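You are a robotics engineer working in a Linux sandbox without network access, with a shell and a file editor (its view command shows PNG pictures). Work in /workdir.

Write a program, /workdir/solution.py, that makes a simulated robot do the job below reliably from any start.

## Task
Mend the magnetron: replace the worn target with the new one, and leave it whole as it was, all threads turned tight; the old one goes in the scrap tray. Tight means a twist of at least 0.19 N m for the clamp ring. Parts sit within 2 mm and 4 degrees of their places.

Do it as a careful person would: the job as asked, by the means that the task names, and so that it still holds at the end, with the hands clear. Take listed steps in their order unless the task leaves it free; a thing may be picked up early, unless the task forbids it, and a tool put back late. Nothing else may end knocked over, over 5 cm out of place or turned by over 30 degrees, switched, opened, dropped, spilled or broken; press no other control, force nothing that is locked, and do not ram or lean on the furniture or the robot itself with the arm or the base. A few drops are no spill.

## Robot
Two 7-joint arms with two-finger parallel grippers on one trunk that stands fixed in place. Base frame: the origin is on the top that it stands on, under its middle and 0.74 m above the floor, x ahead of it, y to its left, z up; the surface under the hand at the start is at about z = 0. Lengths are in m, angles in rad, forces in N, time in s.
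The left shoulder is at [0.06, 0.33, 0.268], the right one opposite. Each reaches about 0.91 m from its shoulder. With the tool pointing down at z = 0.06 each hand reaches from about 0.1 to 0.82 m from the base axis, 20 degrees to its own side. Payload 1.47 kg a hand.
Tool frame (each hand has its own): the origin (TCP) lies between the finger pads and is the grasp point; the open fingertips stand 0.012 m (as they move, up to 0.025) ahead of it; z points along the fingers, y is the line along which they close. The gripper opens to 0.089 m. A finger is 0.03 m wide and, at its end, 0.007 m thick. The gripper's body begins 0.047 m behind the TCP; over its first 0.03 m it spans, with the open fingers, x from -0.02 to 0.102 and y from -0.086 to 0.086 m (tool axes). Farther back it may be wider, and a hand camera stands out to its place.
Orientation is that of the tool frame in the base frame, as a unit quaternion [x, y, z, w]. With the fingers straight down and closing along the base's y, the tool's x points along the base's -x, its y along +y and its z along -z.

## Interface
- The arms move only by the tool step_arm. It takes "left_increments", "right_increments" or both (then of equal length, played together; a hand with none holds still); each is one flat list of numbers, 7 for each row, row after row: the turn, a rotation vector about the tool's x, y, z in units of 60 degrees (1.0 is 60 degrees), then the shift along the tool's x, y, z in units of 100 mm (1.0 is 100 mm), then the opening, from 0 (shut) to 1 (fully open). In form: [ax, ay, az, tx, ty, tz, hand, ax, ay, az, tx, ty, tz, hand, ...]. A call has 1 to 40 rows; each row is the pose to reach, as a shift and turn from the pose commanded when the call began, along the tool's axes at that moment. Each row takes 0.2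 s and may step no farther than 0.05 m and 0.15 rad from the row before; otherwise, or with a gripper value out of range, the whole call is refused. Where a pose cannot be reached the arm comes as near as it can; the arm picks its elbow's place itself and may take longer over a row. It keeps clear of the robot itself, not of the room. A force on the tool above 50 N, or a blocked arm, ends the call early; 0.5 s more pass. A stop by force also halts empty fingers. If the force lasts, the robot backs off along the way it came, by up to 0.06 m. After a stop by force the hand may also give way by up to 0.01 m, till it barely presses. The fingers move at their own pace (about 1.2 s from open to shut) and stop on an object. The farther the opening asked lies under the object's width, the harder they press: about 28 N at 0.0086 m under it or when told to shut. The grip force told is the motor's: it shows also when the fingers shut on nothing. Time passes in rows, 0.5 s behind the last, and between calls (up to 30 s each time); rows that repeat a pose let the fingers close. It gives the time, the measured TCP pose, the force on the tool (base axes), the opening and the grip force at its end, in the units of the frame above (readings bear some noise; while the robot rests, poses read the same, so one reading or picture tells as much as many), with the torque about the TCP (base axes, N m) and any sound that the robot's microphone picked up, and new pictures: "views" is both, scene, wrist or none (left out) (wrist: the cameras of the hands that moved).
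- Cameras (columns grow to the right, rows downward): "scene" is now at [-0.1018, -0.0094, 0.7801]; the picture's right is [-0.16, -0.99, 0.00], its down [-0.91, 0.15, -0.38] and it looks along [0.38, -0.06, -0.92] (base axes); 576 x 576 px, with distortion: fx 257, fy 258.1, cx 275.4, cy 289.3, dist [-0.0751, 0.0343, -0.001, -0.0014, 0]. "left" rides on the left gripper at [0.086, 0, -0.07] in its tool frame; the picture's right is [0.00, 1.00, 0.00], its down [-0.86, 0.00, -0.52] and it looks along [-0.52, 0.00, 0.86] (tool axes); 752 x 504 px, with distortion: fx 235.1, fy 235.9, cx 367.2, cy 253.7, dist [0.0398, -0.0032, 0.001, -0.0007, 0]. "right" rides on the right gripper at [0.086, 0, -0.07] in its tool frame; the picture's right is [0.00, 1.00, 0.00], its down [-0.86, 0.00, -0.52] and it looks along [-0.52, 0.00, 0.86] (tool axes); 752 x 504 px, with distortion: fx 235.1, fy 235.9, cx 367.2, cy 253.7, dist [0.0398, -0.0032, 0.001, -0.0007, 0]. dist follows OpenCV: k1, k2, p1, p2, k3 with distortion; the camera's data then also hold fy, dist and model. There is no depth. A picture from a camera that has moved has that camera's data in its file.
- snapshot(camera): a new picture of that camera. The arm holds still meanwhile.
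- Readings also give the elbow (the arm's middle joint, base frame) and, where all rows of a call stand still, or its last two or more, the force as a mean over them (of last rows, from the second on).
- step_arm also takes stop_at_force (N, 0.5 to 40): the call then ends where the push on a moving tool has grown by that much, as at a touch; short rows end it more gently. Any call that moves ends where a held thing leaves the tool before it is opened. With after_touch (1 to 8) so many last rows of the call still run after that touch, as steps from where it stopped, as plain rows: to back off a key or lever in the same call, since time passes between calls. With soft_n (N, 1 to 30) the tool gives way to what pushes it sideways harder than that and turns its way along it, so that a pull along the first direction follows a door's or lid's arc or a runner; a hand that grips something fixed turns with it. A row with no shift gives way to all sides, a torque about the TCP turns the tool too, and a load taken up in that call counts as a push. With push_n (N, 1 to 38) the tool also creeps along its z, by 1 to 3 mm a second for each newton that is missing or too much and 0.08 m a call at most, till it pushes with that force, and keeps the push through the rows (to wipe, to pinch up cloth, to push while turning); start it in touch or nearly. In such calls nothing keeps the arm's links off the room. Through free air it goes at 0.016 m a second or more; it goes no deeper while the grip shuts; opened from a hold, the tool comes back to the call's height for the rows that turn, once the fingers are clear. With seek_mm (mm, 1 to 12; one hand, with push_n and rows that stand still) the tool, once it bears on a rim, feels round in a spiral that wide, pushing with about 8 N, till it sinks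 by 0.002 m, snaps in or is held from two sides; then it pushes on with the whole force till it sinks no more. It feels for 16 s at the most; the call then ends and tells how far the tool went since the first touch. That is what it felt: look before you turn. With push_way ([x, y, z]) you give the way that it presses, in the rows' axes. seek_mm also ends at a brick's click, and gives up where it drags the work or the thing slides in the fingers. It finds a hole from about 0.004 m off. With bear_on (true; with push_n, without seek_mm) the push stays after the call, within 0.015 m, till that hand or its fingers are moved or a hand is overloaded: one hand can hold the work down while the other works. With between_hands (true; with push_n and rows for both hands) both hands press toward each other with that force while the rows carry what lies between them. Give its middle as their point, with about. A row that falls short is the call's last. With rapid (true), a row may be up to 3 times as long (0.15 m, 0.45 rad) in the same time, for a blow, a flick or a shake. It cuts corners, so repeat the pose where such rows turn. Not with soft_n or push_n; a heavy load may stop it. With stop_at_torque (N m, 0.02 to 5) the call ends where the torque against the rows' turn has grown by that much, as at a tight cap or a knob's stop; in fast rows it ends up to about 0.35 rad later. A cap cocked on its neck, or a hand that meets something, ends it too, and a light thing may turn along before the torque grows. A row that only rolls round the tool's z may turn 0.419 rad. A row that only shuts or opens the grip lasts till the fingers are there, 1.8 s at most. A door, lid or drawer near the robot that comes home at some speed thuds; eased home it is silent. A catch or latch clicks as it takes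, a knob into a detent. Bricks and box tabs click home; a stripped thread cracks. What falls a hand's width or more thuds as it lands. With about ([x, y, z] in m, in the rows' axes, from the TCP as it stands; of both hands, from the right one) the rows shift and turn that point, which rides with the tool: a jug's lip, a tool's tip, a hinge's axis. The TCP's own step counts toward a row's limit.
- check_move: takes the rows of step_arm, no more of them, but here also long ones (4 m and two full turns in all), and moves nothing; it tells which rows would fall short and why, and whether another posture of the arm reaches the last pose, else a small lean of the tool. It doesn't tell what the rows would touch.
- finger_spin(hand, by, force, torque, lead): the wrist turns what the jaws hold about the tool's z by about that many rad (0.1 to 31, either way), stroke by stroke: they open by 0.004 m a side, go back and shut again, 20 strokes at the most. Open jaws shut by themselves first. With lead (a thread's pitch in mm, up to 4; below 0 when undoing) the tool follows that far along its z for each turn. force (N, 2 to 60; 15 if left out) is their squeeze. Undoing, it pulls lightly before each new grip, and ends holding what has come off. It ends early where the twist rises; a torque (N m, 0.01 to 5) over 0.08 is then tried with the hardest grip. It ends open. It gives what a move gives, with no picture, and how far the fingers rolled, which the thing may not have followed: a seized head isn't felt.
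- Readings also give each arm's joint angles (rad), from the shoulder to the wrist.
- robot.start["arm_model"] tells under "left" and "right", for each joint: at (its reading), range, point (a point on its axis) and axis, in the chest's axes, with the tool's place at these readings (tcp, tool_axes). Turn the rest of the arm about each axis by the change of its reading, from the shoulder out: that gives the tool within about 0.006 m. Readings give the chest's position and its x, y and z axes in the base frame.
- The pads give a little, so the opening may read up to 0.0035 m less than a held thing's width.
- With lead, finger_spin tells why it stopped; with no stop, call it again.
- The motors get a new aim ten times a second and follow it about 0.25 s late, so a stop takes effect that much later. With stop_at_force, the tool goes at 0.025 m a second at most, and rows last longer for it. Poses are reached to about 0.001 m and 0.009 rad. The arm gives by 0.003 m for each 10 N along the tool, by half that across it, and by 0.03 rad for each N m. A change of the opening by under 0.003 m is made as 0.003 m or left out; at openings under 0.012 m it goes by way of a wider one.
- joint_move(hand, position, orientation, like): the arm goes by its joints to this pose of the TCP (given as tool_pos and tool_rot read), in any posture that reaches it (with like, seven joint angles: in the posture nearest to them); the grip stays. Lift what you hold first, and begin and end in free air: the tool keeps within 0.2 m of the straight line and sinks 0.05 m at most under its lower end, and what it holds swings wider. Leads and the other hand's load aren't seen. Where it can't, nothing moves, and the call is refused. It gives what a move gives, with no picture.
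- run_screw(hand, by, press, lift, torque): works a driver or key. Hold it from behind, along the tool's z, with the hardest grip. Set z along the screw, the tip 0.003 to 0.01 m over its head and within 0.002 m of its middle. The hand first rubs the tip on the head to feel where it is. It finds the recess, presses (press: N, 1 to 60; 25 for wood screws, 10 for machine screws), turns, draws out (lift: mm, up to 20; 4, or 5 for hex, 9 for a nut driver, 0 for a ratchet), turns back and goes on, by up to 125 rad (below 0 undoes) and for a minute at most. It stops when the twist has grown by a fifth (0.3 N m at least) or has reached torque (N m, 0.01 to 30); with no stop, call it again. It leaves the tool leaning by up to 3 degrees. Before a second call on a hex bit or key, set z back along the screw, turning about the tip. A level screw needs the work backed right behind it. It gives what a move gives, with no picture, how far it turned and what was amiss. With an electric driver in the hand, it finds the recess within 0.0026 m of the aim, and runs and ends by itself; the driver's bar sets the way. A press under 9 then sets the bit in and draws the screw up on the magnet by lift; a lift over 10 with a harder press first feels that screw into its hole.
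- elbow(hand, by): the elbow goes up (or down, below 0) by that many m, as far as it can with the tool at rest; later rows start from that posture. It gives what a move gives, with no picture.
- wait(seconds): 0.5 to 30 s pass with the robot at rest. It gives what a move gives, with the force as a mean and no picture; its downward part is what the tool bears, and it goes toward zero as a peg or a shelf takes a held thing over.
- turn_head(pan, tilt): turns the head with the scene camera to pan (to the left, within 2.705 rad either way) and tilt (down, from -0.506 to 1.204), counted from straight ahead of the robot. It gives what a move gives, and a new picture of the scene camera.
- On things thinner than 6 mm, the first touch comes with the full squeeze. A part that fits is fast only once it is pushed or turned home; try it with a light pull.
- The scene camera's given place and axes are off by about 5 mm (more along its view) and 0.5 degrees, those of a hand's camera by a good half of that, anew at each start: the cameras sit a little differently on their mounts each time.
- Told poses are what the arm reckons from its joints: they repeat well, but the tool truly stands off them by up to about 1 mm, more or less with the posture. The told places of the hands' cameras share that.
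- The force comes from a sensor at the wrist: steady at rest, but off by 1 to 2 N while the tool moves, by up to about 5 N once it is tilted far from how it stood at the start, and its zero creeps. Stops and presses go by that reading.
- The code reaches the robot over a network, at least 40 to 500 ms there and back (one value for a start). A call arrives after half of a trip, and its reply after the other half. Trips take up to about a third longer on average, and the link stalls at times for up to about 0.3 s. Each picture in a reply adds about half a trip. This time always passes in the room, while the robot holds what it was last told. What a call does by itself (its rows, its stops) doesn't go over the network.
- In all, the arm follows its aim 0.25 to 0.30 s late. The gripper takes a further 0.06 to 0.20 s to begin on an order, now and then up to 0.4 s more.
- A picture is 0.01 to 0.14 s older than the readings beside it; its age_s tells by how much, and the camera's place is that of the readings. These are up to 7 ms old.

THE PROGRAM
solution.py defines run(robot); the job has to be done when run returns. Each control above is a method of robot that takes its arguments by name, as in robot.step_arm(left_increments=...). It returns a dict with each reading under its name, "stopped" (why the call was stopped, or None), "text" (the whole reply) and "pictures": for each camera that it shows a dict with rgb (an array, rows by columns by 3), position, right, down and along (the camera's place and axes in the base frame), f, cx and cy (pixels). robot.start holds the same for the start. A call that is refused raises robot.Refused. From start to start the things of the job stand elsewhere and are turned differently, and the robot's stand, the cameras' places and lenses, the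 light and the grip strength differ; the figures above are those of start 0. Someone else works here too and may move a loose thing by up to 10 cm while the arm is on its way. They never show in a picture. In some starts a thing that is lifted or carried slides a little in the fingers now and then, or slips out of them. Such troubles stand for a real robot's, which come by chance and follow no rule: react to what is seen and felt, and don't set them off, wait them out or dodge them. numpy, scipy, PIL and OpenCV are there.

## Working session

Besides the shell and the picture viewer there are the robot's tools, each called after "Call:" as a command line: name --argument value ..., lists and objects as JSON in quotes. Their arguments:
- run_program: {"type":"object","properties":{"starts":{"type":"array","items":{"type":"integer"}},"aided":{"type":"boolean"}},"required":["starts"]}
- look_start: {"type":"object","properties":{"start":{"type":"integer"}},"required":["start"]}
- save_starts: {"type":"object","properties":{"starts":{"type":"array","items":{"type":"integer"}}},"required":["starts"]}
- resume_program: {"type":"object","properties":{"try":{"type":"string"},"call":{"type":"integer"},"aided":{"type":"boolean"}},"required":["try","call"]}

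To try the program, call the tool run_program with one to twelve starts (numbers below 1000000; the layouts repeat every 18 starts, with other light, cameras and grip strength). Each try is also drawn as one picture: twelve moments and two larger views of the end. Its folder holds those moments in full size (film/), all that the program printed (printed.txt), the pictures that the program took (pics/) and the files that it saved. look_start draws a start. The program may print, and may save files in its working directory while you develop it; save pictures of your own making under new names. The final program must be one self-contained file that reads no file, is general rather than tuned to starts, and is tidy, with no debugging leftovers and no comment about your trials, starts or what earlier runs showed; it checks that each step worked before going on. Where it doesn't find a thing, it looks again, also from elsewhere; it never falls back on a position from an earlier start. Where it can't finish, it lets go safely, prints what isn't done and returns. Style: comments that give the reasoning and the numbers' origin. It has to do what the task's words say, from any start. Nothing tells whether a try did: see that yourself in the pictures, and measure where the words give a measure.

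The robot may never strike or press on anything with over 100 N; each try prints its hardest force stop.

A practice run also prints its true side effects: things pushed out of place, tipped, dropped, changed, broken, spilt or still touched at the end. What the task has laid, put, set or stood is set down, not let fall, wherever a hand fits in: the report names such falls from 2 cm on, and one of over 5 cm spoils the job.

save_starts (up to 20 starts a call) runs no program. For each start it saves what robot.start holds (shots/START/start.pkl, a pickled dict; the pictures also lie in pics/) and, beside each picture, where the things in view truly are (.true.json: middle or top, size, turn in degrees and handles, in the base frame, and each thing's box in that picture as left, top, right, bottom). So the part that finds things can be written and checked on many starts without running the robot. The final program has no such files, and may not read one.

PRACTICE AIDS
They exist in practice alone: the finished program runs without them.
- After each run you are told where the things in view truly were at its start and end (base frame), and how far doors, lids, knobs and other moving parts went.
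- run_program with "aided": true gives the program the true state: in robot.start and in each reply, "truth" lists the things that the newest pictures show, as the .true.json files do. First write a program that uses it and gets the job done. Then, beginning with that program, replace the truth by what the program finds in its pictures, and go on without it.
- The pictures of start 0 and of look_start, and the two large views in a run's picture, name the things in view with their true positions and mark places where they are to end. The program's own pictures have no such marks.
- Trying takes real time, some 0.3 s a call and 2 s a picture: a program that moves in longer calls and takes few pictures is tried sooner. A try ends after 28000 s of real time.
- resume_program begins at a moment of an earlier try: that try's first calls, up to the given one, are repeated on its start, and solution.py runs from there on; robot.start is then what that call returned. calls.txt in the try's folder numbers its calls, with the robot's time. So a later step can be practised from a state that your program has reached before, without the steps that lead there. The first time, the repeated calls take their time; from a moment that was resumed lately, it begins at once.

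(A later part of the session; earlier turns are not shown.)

```bash
cd /workdir && ls && ls dev && wc -l dev/p*.py solution.py && cat dev/p0_head.py dev/p1*.py
```

```text
dev
pics
runs
shots
solution.py
start0
base.py
build.py
crops.py
dbg.py
e1.py
e10.py
e2.py
e3.py
e4.py
e5.py
e6.py
e7.py
e8.py
e9.py
ed.py
exp_drop.py
exp_geo.py
kin0.py
lint.py
mont.py
off.py
p0_head.py
p1_view.py
p2_find.py
p3_arm.py
p4_job.py
sum.sh
v1
v2
   132 dev/p0_head.py
    80 dev/p1_view.py
   177 dev/p2_find.py
   356 dev/p3_arm.py
   724 dev/p4_job.py
  1516 solution.py
  2985 total
"""Replaces the worn sputter target of a magnetron.

The leaflet on the bench gives the build: a target lies in the cathode's pocket, a clamp ring is
screwed over it, and a ground shield is pushed on till it clicks. So the shield is pulled off, the
ring unscrewed, the targets swapped, and all is put back in reverse.

The arm farther from the magnetron does the fine work, as it has room to turn its wrist there. The
other arm stays turned away and comes out only for places that the first can't reach. The next step
is always chosen from the state of the parts, so one that slips or is moved is searched for, set
upright on the bench and used again.

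Lengths are in m, angles in rad, forces in N, all in the base frame.
"""
from collections import Counter, namedtuple
from contextlib import suppress
from dataclasses import dataclass
from functools import lru_cache
from itertools import islice

import cv2
import numpy as np
from scipy.optimize import least_squares
from scipy.spatial.transform import Rotation

UP = np.array([0.0, 0.0, 1.0])
COPPER, BRASS = (0, 39), (31, 62)   # hues in degrees
Frame = namedtuple("Frame", "place axes")


class Trouble(Exception):
    """A step didn't work."""


class Short(Trouble):
    """The arm came as near to a pose as it could."""


class Lost(Trouble):
    """The part is not in the fingers, or not where it was thought to be."""

    def __init__(self, part, how):
        super().__init__("the %s %s" % (part.name, how))
        self.part = part


@dataclass(eq=False)
class Part:
    """One of the four round parts."""
    name: str
    radius: float
    hole: float       # radius of the opening in its top; 0 for a disc
    bore: float       # radius of the opening in its underside
    height: float
    tips: float       # how far above its underside the fingertips end when they grip it
    seat: float       # height of its centre on the magnetron
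    hues: tuple       # of its top
    grey: bool = False          # all but its top is bare steel
    mounted: bool = True        # it is on the magnetron's axis
    home: bool = False          # it is as the job has to leave it
    lost: bool = False          # it has to be searched for
    astray: bool = False        # it has to be set upright on the bench
    place: np.ndarray = None    # its centre
    axis: np.ndarray = None     # the way its top faces

    def stature(self, axis):
        """Height of its centre over the ground that it rests on with that axis."""
        return self.radius * np.hypot(*axis[:2]) + self.height / 2 * abs(axis[2])

    def floor(self):
        """Height of its lowest point."""
        return self.place[2] - self.stature(self.axis)


def make_parts():
    """Sizes and colours as measured on the parts.

    The pocket is 2 mm deep, so the fingertips stay 3 mm above a target's underside.
    """
    return (Part("shield", 0.029, 0.019, 0.0268, 0.050, 0.020, 0.110, COPPER, grey=True, home=True),
            Part("clamp ring", 0.0245, 0.0178, 0.0222, 0.018, 0.003, 0.121, BRASS, home=True),
            Part("worn target", 0.019, 0.0, 0.0, 0.010, 0.003, 0.123, COPPER),
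            Part("new target", 0.019, 0.0, 0.0, 0.010, 0.003, 0.123, COPPER, mounted=False))


def unit(vectors):
    return vectors / np.linalg.norm(vectors, axis=-1, keepdims=True)


def turn(vector):
    return cv2.Rodrigues(np.asarray(vector, float))[0]


def heading(angle):
    return np.array([np.cos(angle), np.sin(angle), 0.0])


def bearing(vector):
    return np.arctan2(vector[1], vector[0])


def apart(a, b):
    """Distance as seen from above."""
    return np.linalg.norm(np.asarray(a)[..., :2] - np.asarray(b)[..., :2], axis=-1)


def level(point, z):
    return np.array([point[0], point[1], z])


def squared(axis):
    """The nearest axis of a part that stands on an end or lies on its side."""
    return unit(level(axis, 0.0)) if abs(axis[2]) < 0.7 else np.sign(axis[2]) * UP


def circle(count):
    angles = np.linspace(0, 2 * np.pi, count, endpoint=False)
    return np.c_[np.cos(angles), np.sin(angles), np.zeros(count)]


def spokes(axis, count):
    """Directions all round an axis. They start from a skew line, which no axis follows exactly."""
    first = unit(np.cross([0.6, 0.64, 0.48], axis))
    return circle(count) @ [first, np.cross(axis, first), axis]


def square(half, step):
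    """A level grid of offsets, as rows by columns by 3."""
    ticks = np.arange(-round(half / step), round(half / step) + 1) * step
    x, y = np.meshgrid(ticks, ticks, indexing="ij")
    return np.stack([x, y, 0 * x], -1)


# ---------------------------------------------------------------- seeing

def told_camera(picture):
    return Frame(np.array(picture["position"], float),
                 np.array([picture["right"], picture["down"], picture["along"]], float).T)


class View:
    """One picture with its camera: maps between pixels and the base frame."""

    def __init__(self, picture, camera=None, before=None):
        self.place, self.axes = camera or told_camera(picture)
        self.lens = np.array([[picture["f"], 0, picture["cx"]],
                              [0, picture.get("fy", picture["f"]), picture["cy"]], [0, 0, 1.0]])
        self.dist = np.array(picture.get("dist", np.zeros(5)), float)
        # Bench, wall and floor are all grey, so the median colour is the camera's cast.
        rgb = cv2.GaussianBlur(np.asarray(picture["rgb"], np.float32) / 255, (0, 0), 0.7)
        lit = rgb[(rgb.min(2) > 0.2) & (rgb.max(2) < 0.95) & (rgb.min(2) > 0.7 * rgb.max(2))]
        if len(lit):
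            rgb = rgb / np.median(lit / lit[:, 1:2], axis=0).astype(np.float32)
        self.lab = cv2.cvtColor(np.clip(rgb, 0, 1), cv2.COLOR_RGB2Lab)
        self.hue, self.colour, value = cv2.split(cv2.cvtColor(rgb, cv2.COLOR_RGB2HSV))
        # Edges as doubled angles, so that steps of either sign add up. Their length nears 1 where
        # they stand out of the picture's grain.
        dx, dy = (cv2.Sobel(self.lab, -1, *order, scale=1 / 8) for order in ((1, 0), (0, 1)))
        slopes = np.dstack([term.sum(2) for term in (dx * dx - dy * dy, 2 * dx * dy, dx * dx + dy * dy)])
        slopes = cv2.GaussianBlur(slopes, (0, 0), 1.0)
        self.edges = slopes[..., :2] / (slopes[..., 2:] + 2 + 3 * np.median(slopes[..., 2]))
        # Brightness is counted against the bench, the commonest grey in front of the robot.
        patch = square(0.2, 0.01) * [0.6, 2.0, 0] + [0.24, 0.0, 0.0]
        seen = self.sample(np.dstack([value, self.colour]), patch).reshape(-1, 2)
        greys = seen[(seen[:, 1] < 0.15) & (seen[:, 0] > 0.15), 0]
        self.light = value / (np.percentile(greys, 40) if len(greys) > 30 else np.median(value))
        # Masks: bare steel; bare bench, shaded or lit; what differs from a view from the same place.
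        self.steel = np.float32(self.colour < 0.3)
        self.bench = np.float32((self.colour < 0.2) & (self.light > 0.45) & (self.light < 1.35))
        self.changed = np.float32(np.abs(self.light - (before or self).light) > 0.2)

    def pixels(self, points):
        """Pixels of base-frame points; what lies behind the lens falls far off the picture."""
        local = (np.asarray(points) - self.place) @ self.axes
        depth = np.maximum(local[..., 2], 1e-3)
        x, y = np.clip(local[..., 0] / depth, -2, 2), np.clip(local[..., 1] / depth, -2, 2)
        k1, k2, p1, p2, k3 = self.dist
        r2 = x * x + y * y
        gain = 1 + r2 * (k1 + r2 * (k2 + r2 * k3))
        u = x * gain + 2 * p1 * x * y + p2 * (r2 + 2 * x * x)
        v = y * gain + p1 * (r2 + 2 * y * y) + 2 * p2 * x * y
        uv = np.stack([u, v], -1) * self.lens.diagonal()[:2] + self.lens[:2, 2]
        return np.where(local[..., 2:] > 1e-3, uv, -1e4)

    def along(self, point, z):
        """Where the line of sight through a point meets the level z."""
        ray = point - self.place
        return self.place + ray * (z - self.place[2]) / min(ray[2], -1e-3)

    def sample(self, image, points):
        """Values of an image of this view at base-frame points; NaN outside of it."""
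        uv = self.pixels(points)
        flat = uv.reshape(-1, 2).astype(np.float32)
        grid = np.resize(flat, (-(-len(flat) // 1024), 1024, 2))
        values = cv2.remap(image, grid, None, cv2.INTER_LINEAR, borderValue=(np.nan,) * 4)
        return values.reshape((-1,) + image.shape[2:])[:len(flat)].reshape(uv.shape[:-1] + image.shape[2:])

    def share(self, mask, points):
        """How much of each set of points a mask covers."""
        return np.nan_to_num(self.sample(mask, points)).mean(-1)

    @lru_cache(8)
    def tint(self, part):
        """Mask of the pixels in the colour of the part's top. Mirroring a lamp, it pales and reddens."""
        lowest = part.hues[0] - np.interp(self.light, [1.4, 1.8], [0, 25])
        return np.float32(((self.hue - lowest) % 360 <= part.hues[1] - lowest)
                          & (self.colour > np.interp(self.light, [0.7, 1.5], [0.22, 0.05])))

    def grain(self, points):
        """The width of a pixel at those points."""
        return np.linalg.norm(points - self.place, axis=-1) / self.lens[0, 0]
```

```bash
cd /workdir && cat dev/p2_find.py dev/p3_arm.py
```

```text
def best_box(view, image, middle, reach, z, angles, kernel):
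    """Slides and turns a kernel (cells of 4 mm) over the picture, flattened onto the level z."""
    best = (-np.inf, None, None)
    for angle in angles:
        cells = level(middle, z) + square(reach, 0.004) @ turn(angle * UP).T
        flat = np.nan_to_num(view.sample(image, cells))
        score = cv2.filter2D(flat, -1, kernel, borderType=cv2.BORDER_CONSTANT)
        at = np.unravel_index(np.argmax(score), score.shape)
        if score[at] > best[0]:
            best = (float(score[at]), level(cells[at], 0.0), angle)
    return best


def see_tray(view, near, reach):
    """Score, middle and heading of the red 100 x 130 mm tray. What hides it counts as neither."""
    red = ((view.hue > 335) | (view.hue < 9)) & (view.colour > 0.45)
    return best_box(view, np.float32(red) - view.bench, near, reach + 0.08, 0.016,
                    np.radians(np.arange(-90, 90, 10)), np.full((25, 33), 1 / (25 * 33), np.float32))


def see_leaflet(view):
    """Score, middle and heading of the leaflet's foot: 420 mm of white with bench before it.

    Bench beside its ends tells it from the foot of the wall.
    """
    kernel = np.zeros((13, 125), np.float32)
    kernel[7:10, 10:-10] = 1 / (3 * 105)
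    kernel[:5, 10:-10] = -1 / (5 * 105)
    kernel[5:9, :7] = kernel[5:9, -7:] = -0.5 / (4 * 14)
    white = np.float32((view.light > 1.35) & (view.colour < 0.3))
    return best_box(view, white - view.bench, [0.3, 0.0], 0.64, 0.0,
                    np.radians(np.arange(-44, 45, 2)), kernel / 2.5)


Fit = namedtuple("Fit", "score place axis")   # a score of 1 is a perfect fit


def stances(part, count, propped=False):
    """The ways in which a part's axis can point: on an end, propped up by 20 degrees, or on its side."""
    ends = [UP, *unit(UP + 0.35 * circle(6))] if propped else [UP]
    if not part.hole:
        return ends + list(circle(count)[:count // 2])
    return ends + [-axis for axis in ends] + list(circle(count))


def outline(part, axis, eye, count, whole=True):
    """The part's visible edges, or just those of its near end, as points and tangents.

    The eye and the points count from its centre.
    """
    ways, facing = spokes(axis, count), axis @ eye
    front = axis * np.sign(facing) * part.height / 2
    mouth, throat = (part.hole, part.bore) if facing > 0 else (part.bore, part.hole)
    side = ways @ eye > part.radius
    face = np.full(count, abs(facing) > part.height / 2 + 0.08 * np.linalg.norm(eye))
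    rims = [(front + part.radius * ways, side | face), (front + mouth * ways, face & (mouth > 0))]
    if whole:
        # The far end shows along the outside, and its opening through the near one.
        far = -front + throat * ways
        crossing = far + (eye - far) * part.height / (abs(facing) + part.height / 2)
        through = np.linalg.norm(crossing - front, axis=1) < mouth - 0.002
        rims += [(-front + part.radius * ways, side), (far, through & face)]
    points = [rim[seen] for rim, seen in rims]
    tangents = [np.cross(axis, ways[seen]) for _, seen in rims]
    flat = eye - axis * facing
    lines = int(count * part.height * np.linalg.norm(flat) / (2 * np.pi * part.radius * np.linalg.norm(eye)))
    if whole and lines and side.any():
        # The two straight edges lie where the line of sight grazes the side.
        k = part.radius / np.linalg.norm(flat)
        for sign in (-1, 1):
            way = k * unit(flat) + sign * np.sqrt(1 - k * k) * np.cross(axis, unit(flat))
            points.append(np.outer((2 * np.arange(lines) + 1) / lines - 1, front) + part.radius * way)
            tangents.append(np.tile(axis, (lines, 1)))
    return np.vstack(points), np.vstack(tangents)


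def colour_share(view, part, axis, places):
    """How much of the part's visible end and side has the right colour, at each of some near places.

    The end counts double, as the side is often in shade.
    """
    eye, ways = unit(view.place - places.mean(0)), spokes(axis, 16)
    top = axis @ eye > 0
    mouth = (part.hole if top else part.bore) or 0.3 * part.radius
    end = axis * np.sign(axis @ eye) * part.height / 2 + ways * (mouth + part.radius) / 2
    body = view.steel if part.grey else view.tint(part)
    right = [view.sample(view.tint(part) if top else body, places[:, None] + end),
             view.sample(body, places[:, None] + ways * part.radius)]
    areas = np.r_[np.full(16, (part.radius ** 2 - mouth ** 2) * abs(axis @ eye)),
                  np.maximum(ways @ eye, 0) * part.height * part.radius]
    return np.nan_to_num(np.hstack(right)) @ areas / areas.sum()


def match(view, part, near, reach, axes, floors):
    """Slides the part over the picture, resting on each floor with each axis. Best matches first.

    The score is how well its outline lies along edges, times its share of the right colour.
    """
    def best_place(axis, floor):
        middle = view.along(near, floor + part.stature(axis))
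        places = middle + square(reach, max(1.5 * view.grain(middle), reach / 12)).reshape(-1, 3)
        points, tangents = outline(part, axis, view.place - middle, 32)
        u, v = unit(view.pixels(middle + points + 1e-4 * tangents) - view.pixels(middle + points) + 1e-9).T
        edges = np.nan_to_num(view.sample(view.edges, places[:, None] + points))
        scores = (edges * np.c_[v * v - u * u, -2 * u * v]).sum(2).mean(1)
        scores *= colour_share(view, part, axis, places)
        return Fit(float(scores.max()), places[np.argmax(scores)], axis)

    found = [max((best_place(axis, floor) for floor in floors), key=lambda fit: fit.score) for axis in axes]
    return sorted(found, key=lambda fit: -fit.score)


def candidates(view, part, tiles, axes):
    """The best match on each 40 mm tile that shows a sign of the part.

    The sign is its colour. A grey part on the grey bench may show only as a change.
    """
    signs = np.maximum(view.tint(part), view.changed * part.grey)
    middles = tiles + UP * part.height / 2
    shown = view.share(signs, middles[:, None] + square(0.036, 0.003).reshape(-1, 3)) > 0.04
    found = [match(view, part, middle, 0.02, axes, [middle[2] - part.height / 2])[0] for middle in middles[shown]]
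    patch = square(part.radius, 0.002).reshape(-1, 3)
    return [fit._replace(score=fit.score * min(4 * view.share(signs, fit.place + patch), 1)) for fit in found]


def right_end(view, part, place, axis):
    """How well the end in view agrees: a ring's top is one flat face, its underside a thin rim."""
    facing = axis @ unit(view.place - place)
    if not part.hole or abs(facing) < 0.5:
        return 1.0
    end, ways = place + np.sign(facing) * axis * part.height / 2, spokes(axis, 32)
    across = [view.sample(view.lab, end + ways * radius)
              for radius in np.linspace(part.hole + 0.0022, part.radius - 0.0015, 4)]
    # Across the face the colour changes by about 5 Lab units, across the rim by 30.
    flat = np.linalg.norm(np.ptp(np.nan_to_num(across), axis=0), axis=1) < 14
    return np.mean(flat == (facing > 0))


def refine(view, part, start, whole=True):
    """Fits the part to the edges within ever fewer pixels of its outline. Its size gives the distance."""
    _, place, axis = start
    for window in (4.0, 3.0, 2.5, 2.0, 1.5):
        points, tangents = outline(part, axis, view.place - place, 72, whole)
        across = unit(np.cross(tangents, view.place - place - points))
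        grain = view.grain(place + points)[:, None]
        offsets = np.arange(-window, window + 0.01, 0.25)
        profile = view.sample(view.lab, place + points[:, None] + (across * grain)[:, None] * offsets[:, None])
        edge = np.linalg.norm(np.nan_to_num(profile[:, 4:] - profile[:, :-4]), axis=-1)
        before, peak, after = edge[:, :-2], edge[:, 1:-1], edge[:, 2:]
        shifts = offsets[3:-3] + 0.125 * (before - after) / np.minimum(before - 2 * peak + after, -1e-6)
        crest = (peak > 1.5) & (peak >= before) & (peak >= after)
        worth = crest * np.sqrt(peak) / (1 + (shifts / window) ** 2)
        shifts, good = shifts[np.arange(len(points)), np.argmax(worth, axis=1)], crest.any(1)
        moves = np.c_[across, np.cross(points, across)] / grain

        def residuals(x):
            # Edges scatter by 0.4 pixels. Weak pulls to the start steady what they leave open.
            return np.r_[(moves @ x - shifts)[good] / 0.4, (place + x[:3] - start.place) / 0.02, x[3:] / 0.1]

        x = least_squares(residuals, np.zeros(6), loss="cauchy", x_scale=0.01).x
        place, axis = place + x[:3], turn(x[3:]) @ axis
    score = np.mean(good & (np.abs(moves @ x - shifts) < 0.8)) * right_end(view, part, place, axis)
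    return Fit(float(score * colour_share(view, part, axis, place[None])[0]), place, axis)


def identify(view, part, axes, floors):
    """The best fit within 20 mm of the part's place, out of those axes and floors.

    A propped disc can look like a flat one, so square stances and the expected one are favoured.
    """
    def belief(fit):
        tilt = np.linalg.norm(np.cross(fit.axis, squared(fit.axis)))
        return fit.score * (1 - 0.4 * tilt) * (1.1 if fit.axis @ part.axis > 0.9 else 1.0)

    return max((refine(view, part, fit) for fit in match(view, part, part.place, 0.02, axes, floors)[:6]), key=belief)


# ---------------------------------------------------------------- moving
# A pose is [x, y, z, yaw, lean]: the TCP, the side on which the hand camera stands, and how far
# the fingers are swung away from that side. Poses are blended number by number.

OPEN = 0.0887     # the widest opening
ROOMY = 0.018     # the fingers open by this much more than a part's width to go round it
TRAVEL = 0.19     # TCP height at which a held shield clears the cathode by 20 mm
HOVER = 0.06      # the hand looks at a spot from this far above its pose there
SLIDE = 0.008     # a part may slide down in the fingers by this much
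CAMERA = np.array([0.086, 0.0, -0.07])            # its place in the tool frame
READY = [0.0, -0.5, 0.0, 1.9, 0.0, 1.74, 0.0]     # hand high before its shoulder, wrist mid-range
FOLDING = [-1.1, -0.3, 0.0, 1.9, 0.0, 1.54, 0.0]
FOLDED = [-2.18, 0.2, 0.0, 1.5, 0.0, 1.44, 0.0]   # turned out and back, clear of the other arm

# How a part sits in the tool frame, its width between the pads, and the lean for setting it down.
Hold = namedtuple("Hold", "part place axis width lean")


def tool_axes(yaw, lean):
    return np.array([heading(yaw), heading(yaw - np.pi / 2), -UP]).T @ turn([0.0, -lean, 0.0])


def raised(pose, by):
    return pose + [0, 0, by, 0, 0]


def pose_for(place, yaw, lean, point):
    """The pose that brings a point of the tool frame to that place."""
    return np.r_[place - tool_axes(yaw, lean) @ point, yaw, lean]


def blend(poses, step):
    """Rows from the first pose through the others, within the limit of 0.15 rad a row."""
    rows = []
    for a, b in zip(poses, poses[1:]):
        count = max(np.linalg.norm((b - a)[:3]) / step, np.linalg.norm((b - a)[3:]) / 0.13, 1)
        rows += list(np.linspace(a, b, int(np.ceil(count)) + 1)[1:])
    return rows


def fingertips(opening):
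    """How far the fingertips stand ahead of the TCP, as felt on the bench: they swing as they shut."""
    return np.interp(opening, [0, 0.02, 0.038, 0.049, 0.058, 0.07, OPEN],
                     [0.0252, 0.0258, 0.025, 0.0235, 0.0221, 0.0195, 0.013])


def hold_on(part, axis=UP, yaw=0.0, lean=0.0, after=0.0, shift=0.0):
    """A good hold on a part with that axis, for a hand that leans differently after picking it up.

    The pads' middle, 12 mm up from their tips, lies on the part's axis, or a shift beside it.
    Leaning fingers dip a corner, 15 mm from their middle. Whenever the part stands on an end,
    that corner stays 1.5 mm above the ground.
    """
    axes = tool_axes(yaw, lean)
    width = part.height if abs(axis @ axes[:, 1]) > 0.7 else 2 * part.radius
    place = (fingertips(width) - 0.012) * UP + shift * axes.T @ heading(yaw)
    if axis[2] or after != lean:
        standing = lean if axis[2] else after
        tips = max(part.tips, 0.0015 + 0.015 * abs(np.sin(standing)))
        place -= tool_axes(0.0, standing).T @ UP * (tips + 0.012 * np.cos(standing) - part.height / 2)
    return Hold(part, place, axes.T @ axis, width, after)


@lru_cache(16)
def hand_shape(opening):
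    """Points on the underside of the hand, in the tool frame.

    Seen from below it is a T: the fingers' links stand out along y, the camera along x.
    """
    finger = [(0.0, fingertips(opening)), (0.007, fingertips(opening)), (0.015, 0.0), (0.03, -0.02), (0.042, -0.047)]
    points = [(x, side * (opening / 2 + out), z) for x in (-0.015, 0.0, 0.015) for side in (-1, 1) for out, z in finger]
    points += [(x, y, -0.047) for x in (-0.02, 0.02) for y in np.linspace(-0.05, 0.05, 5)]
    points += [(x, y, z) for x, z in ((0.045, -0.047), (0.075, -0.047), (0.102, -0.047), (0.115, -0.085))
               for y in (-0.025, 0.0, 0.025)]
    body = [circle(10) * [0.04, 0.055, 0] - 0.077 * UP]
    return np.vstack([points] + body + [0.055 * circle(10) - back * UP for back in (0.12, 0.17, 0.22, 0.27)])


def hand_points(pose, opening, hold=None):
    """Points of the hand at a pose, and of the rims of what it holds."""
    axes = tool_axes(*pose[3:])
    points = [hand_shape(opening) @ axes.T]
    if hold:
        rim = hold.place + hold.part.radius * spokes(hold.axis, 8)
        points += [(rim + end * hold.axis * hold.part.height) @ axes.T - SLIDE * UP for end in (-0.5, 0.5)]
    return pose[:3] + np.vstack(points)


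class Arm:
    """One arm. Rows count from the commanded pose, which is not told, so it is kept as the aim."""

    def __init__(self, robot, side):
        self.robot, self.side = robot, side
        self.model = robot.start["arm_model"][side]
        self.chest = Frame(np.array(robot.start["chest position"]), np.array(robot.start["chest axes"]).T)
        self.base = level(self.chest.place + self.chest.axes @ self.model["point"][0], 0.0)
        self.hold = None    # of the part in the fingers
        self.pose = np.zeros(5)
        self.read(robot.start)
        self.take_aim()
        self.jaws = min(self.opening, OPEN)
        self.camera_axes = self.tool.axes.T @ told_camera(robot.start["pictures"][side]).axes
        self.bias = None    # how far off the camera sees things, in the tool frame

    def read(self, reply):
        self.tool = Frame(np.array(reply[self.side + "_tool_pos"]),
                          Rotation.from_quat(reply[self.side + "_tool_rot"]).as_matrix())
        self.force = np.array(reply[self.side + "_force"])
        self.twist = reply[self.side + "_torque"][2]
        self.opening = reply[self.side + "_opening"]
        self.text, self.pictures = reply["text"], reply.get("pictures")

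    def take_aim(self):
        """Takes the measured pose for the commanded one."""
        axes, self.aim = self.tool.axes, self.tool
        yaw = np.unwrap([self.pose[3], np.arctan2(axes[0, 1], -axes[1, 1])])[1]
        self.pose = np.r_[self.tool.place, yaw, -np.arcsin(axes[2, 0])]

    def command(self, pose):
        self.pose, self.aim = pose, Frame(pose[:3], tool_axes(*pose[3:]))

    def increments(self, poses):
        turns = Rotation.from_matrix([self.aim.axes.T @ tool_axes(*pose[3:]) for pose in poses]).as_rotvec()
        shifts = (np.array(poses)[:, :3] - self.aim.place) @ self.aim.axes
        rows = np.c_[turns / np.radians(60), shifts / 0.1, np.full(len(poses), self.jaws / OPEN)]
        return {self.side + "_increments": rows.ravel().tolist()}

    def reaches(self, poses):
        try:
            text = self.robot.check_move(**self.increments(poses))["text"]
        except self.robot.Refused:
            return False
        log("      check", len(poses), np.round(poses[-1], 3), text[:150].replace("\n", " "))  #DBG
        return "every row is in reach" in text

    def yaws(self, place, first=0.0, step=15):
        """Yaws in steps of so many degrees within the wrist's 3 rad to either side, for work at a place."""
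        yaws = first + np.radians(np.arange(-450, 451, step))
        return yaws[np.abs(yaws - bearing(place - self.base)) < 3.0]

    def spans(self, pose):
        """Whether a pose is worth a check for reach.

        The wrist, 0.22 m up the tool, gets 0.74 m from the base. The folded elbow keeps it 0.178 m
        away with the tool at the bench, and 0.14 m at the magnetron's height.
        """
        wrist = pose[:3] - 0.22 * tool_axes(*pose[3:])[:, 2]
        return np.interp(wrist[2], [0.255, 0.355], [0.178, 0.14]) < apart(wrist, self.base) < 0.74

    def strain(self, pose):
        """A small cost for a wrist far from mid-range, and a large one near its ends."""
        outward = bearing(pose[:3] - self.base)
        return 0.1 * abs(pose[3] - 0.6 * outward) + 3 * max(abs(pose[3] - outward) - 2.4, 0)

    def move(self, *poses, step=0.04, still=0, **options):
        """Goes through the poses and stays for some rows; tells whether it was stopped."""
        rows = blend([self.pose, *poses], step) + [poses[-1]] * still
        while rows:
            # A call takes 40 rows, and a rotation vector tells less than half a turn.
            count = sum(np.linalg.norm((row - self.pose)[3:]) < 3.0 for row in rows[:40])
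            before, some, rows = self.pose, rows[:count], rows[count:]
            reply = self.robot.step_arm(**self.increments(some), **options)
            self.read(reply)
            stopped = reply["stopped"] or ""
            self.command(some[-1])
            show(self, reply, options)  #DBG
            if "row's line" in stopped:
                line = np.array(blend([before, *some], 0.0002))
                self.command(line[np.argmin(np.linalg.norm(line[:, :3] - self.tool.place, axis=1))])
            elif stopped or "push_n" in options or "out of reach" in self.text:
                self.take_aim()
            # The pads give by up to 3.5 mm, so a narrower opening means that the part has gone.
            if self.hold and ("held thing" in stopped or self.opening < self.hold.width - 0.005):
                part, self.hold = self.hold.part, None
                raise Lost(part, "slipped out of the fingers")
            if "out of reach" in self.text:
                raise Short("the %s arm falls short" % self.side)
            if "held thing" in stopped:
                # Fingertips that have pressed on something count as having held it.
                return self.move(poses[-1], step=step, **options)
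            if stopped:
                return True
        return False

    def travel(self, *poses, **options):
        """A move through free air, which also shows how well the aim is known.

        The tool stops about 0.4 mm off at random, so small misses are believed only in part.
        """
        stopped = self.move(*poses, **options)
        miss = self.tool.place - poses[-1][:3]
        if stopped or np.linalg.norm(miss) > 0.01:
            self.take_aim()
            raise Trouble("the %s arm didn't get to its place" % self.side)
        tilt = Rotation.from_matrix(self.tool.axes @ self.aim.axes.T).as_rotvec()
        self.aim = Frame(self.aim.place + miss * (0.3 if np.linalg.norm(miss) < 0.0015 else 0.8),
                         turn(0.3 * tilt) @ self.aim.axes)
        return np.linalg.norm(miss)

    def settle(self, pose):
        """Travels to the pose, and again while it misses that by over a millimetre."""
        for _ in range(3):
            if self.travel(pose) < 0.001:
                break

    def touch(self, depth, push=2.0):
        """Sinks by that depth at the most, till it bears with that push; tells whether it does.

        A stop by force leaves the tool barely touching. The arm gives 1 mm for about 2.3 N, so
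        steps of 0.7 mm build the push up gently.
        """
        free, lowest = self.force[2], raised(self.pose, -depth)
        for _ in range(4):
            if self.pose[2] > lowest[2]:
                self.move(lowest, step=0.001, stop_at_force=3)
                for _ in range(6):
                    if self.force[2] - free > push:
                        return True
                    self.move(raised(self.pose, -0.0007), still=1)
        return False

    def spread(self, opening):
        self.jaws, self.hold = min(opening, OPEN), None
        self.move(self.pose, still=1)

    def grip(self, hold):
        self.jaws = 0.0
        self.move(self.pose, still=2)
        if abs(self.opening - hold.width) > 0.004:
            raise Lost(hold.part, "is not between the fingers")
        self.hold = hold

    def load(self):
        """Where the centre of the held part is."""
        return self.tool.place + self.tool.axes @ self.hold.place

    def look(self):
        """A picture from the hand, placed by the tool's reading, as that is what the arm steers by."""
        self.move(self.pose, views="wrist")
        place = self.tool.place + self.tool.axes @ (CAMERA if self.bias is None else CAMERA - self.bias)
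        _last.update(picture=self.pictures[self.side], tool=tuple(self.tool), camera_axes=self.camera_axes, side=self.side, bias=self.bias)  #DBG
        return View(self.pictures[self.side], Frame(place, self.tool.axes @ self.camera_axes))

    def swing(self, joints):
        """Goes by the joints to a posture; the arm model gives the tool's pose there."""
        turned, shift = np.eye(3), np.zeros(3)
        for angle, at, point, axis in zip(joints, *(self.model[key] for key in ("at", "point", "axis"))):
            pivot, step = turned @ point + shift, turn(turned @ axis * (angle - at))
            turned, shift = step @ turned, step @ (shift - pivot) + pivot
        place = self.chest.place + self.chest.axes @ (turned @ self.model["tcp"] + shift)
        axes = self.chest.axes @ turned @ np.transpose(self.model["tool_axes"])
        reply = self.robot.joint_move(hand=self.side, position=place.tolist(), like=joints,
                                      orientation=Rotation.from_matrix(axes).as_quat().tolist())
        self.read(reply)
        self.pose = np.zeros(5)
        self.take_aim()
        show(self, reply, {"swing": reply[self.side + "_joint angles"]})  #DBG
        if np.linalg.norm(self.tool.place - place) > 0.02:
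            raise Trouble("the %s arm didn't get to its posture" % self.side)
        self.aim = Frame(place, axes)


# ---------------------------------------------------------------- the bench

class Room:
    """What stands on the bench, as a height over each point."""

    def __init__(self, parts):
        self.parts = parts
        self.cathode = None   # its axis, at the height that the main arm's readings give the bench
        self.rest = None      # middle of the new target's rest
        self.leaflet = None   # frame at the middle of its foot
        self.tray = None      # frame at the middle of its floor
        self.blocked = []     # spots where a part met something unforeseen

    def seat(self, part):
        return self.cathode + part.seat * UP

    def ground(self, place):
        """Height of the bench, or of the tray's floor."""
        return self.cathode[2] + self.tray.place[2] * self.in_tray(place)

    def in_tray(self, place, margin=0.0):
        """Whether a place lies that far inside of the tray's 94 x 124 mm floor."""
        local = np.abs((place - self.tray.place) @ self.tray.axes)
        return (local[..., 0] < 0.047 - margin) & (local[..., 1] < 0.062 - margin)

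    def backdrop(self, points, margin):
        """Height of the leaflet, which rises 265 mm over 150 mm, and of the wall with its pipes."""
        local = (points - self.leaflet.place) @ self.leaflet.axes
        wedge = np.clip(1.75 * (local[..., 0] + margin), 0, 0.275) * (np.abs(local[..., 1]) < 0.21 + margin)
        return np.where(points[..., 0] + margin > 0.53, 1.0, wedge)

    def tiles(self, z):
        """Points 40 mm apart on a level, over the bench as far as the arms reach."""
        tiles = square(0.88, 0.04).reshape(-1, 3)
        tiles = tiles[(tiles[:, 0] > -0.1) & (self.backdrop(tiles, -0.02) == 0)]
        return tiles + z * UP

    def top(self, points, margin, without=None):
        """Height of whatever stands within the margin of each point, with some room above it."""
        # The magnetron's column, flange, water fittings and foot; the rest's plate and post.
        posts = [(self.cathode, radius, height) for radius, height in
                 ((0.022, 0.124), (0.027, 0.095), (0.056, 0.062), (0.075, 0.04), (0.097, 0.014))]
        posts += [(self.rest, 0.055, 0.008), (self.rest, 0.013, 0.02)]
        posts += [(spot, 0.03, 0.058) for spot in self.blocked]
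        posts += [(part.place, part.radius + part.height / 4 * np.hypot(*part.axis[:2]),
                   part.place[2] + part.stature(part.axis) + 0.008) for part in self.parts if part is not without]
        rim = self.in_tray(points, -margin - 0.003) & ~self.in_tray(points, margin)
        heights = [height * (apart(points, middle) < radius + margin) for middle, radius, height in posts]
        return np.max(heights + [0.028 * rim, self.backdrop(points, margin)], axis=0)

    def sunk(self, hands, margin, without=None):
        """For each set of points, how far it must rise to keep that margin from everything."""
        hands = np.asarray(hands)
        return (self.top(hands, margin, without) - hands[..., 2]).max(-1)

    def way(self, start, goal, bow, opening, hold):
        """Waypoints on the lowest arch over what stands between, so that nothing can fall far.

        Its middle bows out to x = bow, which takes it round the mast and the arms' bases.
        """
        middle = np.maximum((start + goal) / 2, [bow, *[-np.inf] * 4])
        half = blend([start, middle], 0.01)
        poses = np.array([start, *half, *blend([middle, goal], 0.01)])
        hands = [hand_points(pose, opening, hold) for pose in poses]
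        need = poses[:, 2] + np.maximum(self.sunk(hands, 0.012, hold and hold.part), 0)
        corners = [0]
        while corners[-1] < len(poses) - 1:
            slopes = (need[corners[-1] + 1:] - need[corners[-1]]) / np.arange(1, len(poses) - corners[-1])
            corners.append(corners[-1] + 1 + np.flatnonzero(slopes > slopes.max() - 1e-6)[-1])
        poses[:, 2] = np.interp(np.arange(len(poses)), corners, need[corners])
        # The arm rounds corners, so a rise at the start gets a row to end in.
        rise = [poses[0]] * 2 if poses[0, 2] > start[2] else []
        return rise + list(poses[sorted({*corners[1:], len(half)})]) + [goal] * int(poses[-1, 2] > goal[2])

    def free_spots(self, part, arms, near):
        """Spots on the bare bench for a part, roomy ones near the given place first.

        They lie where each of the arms works upright at ease, 0.26 to 0.62 m from its base, and
        at best beyond 0.34 m, where the hand can lean as well.
        """
        spots = (square(0.5, 0.02) + [0.3, 0.0, 0.0]).reshape(-1, 3)
        spots = spots[(spots[:, 0] > 0.21) & (spots[:, 0] < 0.41)]
        radii = np.array([apart(spots, arm.base) for arm in arms])
        margins = part.radius + np.array([0.015, 0.03, 0.045, 0.06, 0.075])
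        space = np.sum([self.top(spots, margin, part) == 0 for margin in margins], axis=0)
        good = (space > 0) & (radii.min(0) > 0.26) & (radii.max(0) < 0.62)
        costs = apart(spots, near) - 0.08 * space + 2 * np.maximum(0.34 - radii.min(0), 0)
        chosen = []
        for spot in spots[good][np.argsort(costs[good])]:
            if len(chosen) < 4 and all(apart(spot, other) > 0.05 for other in chosen):
                chosen.append(spot)
        return chosen
```

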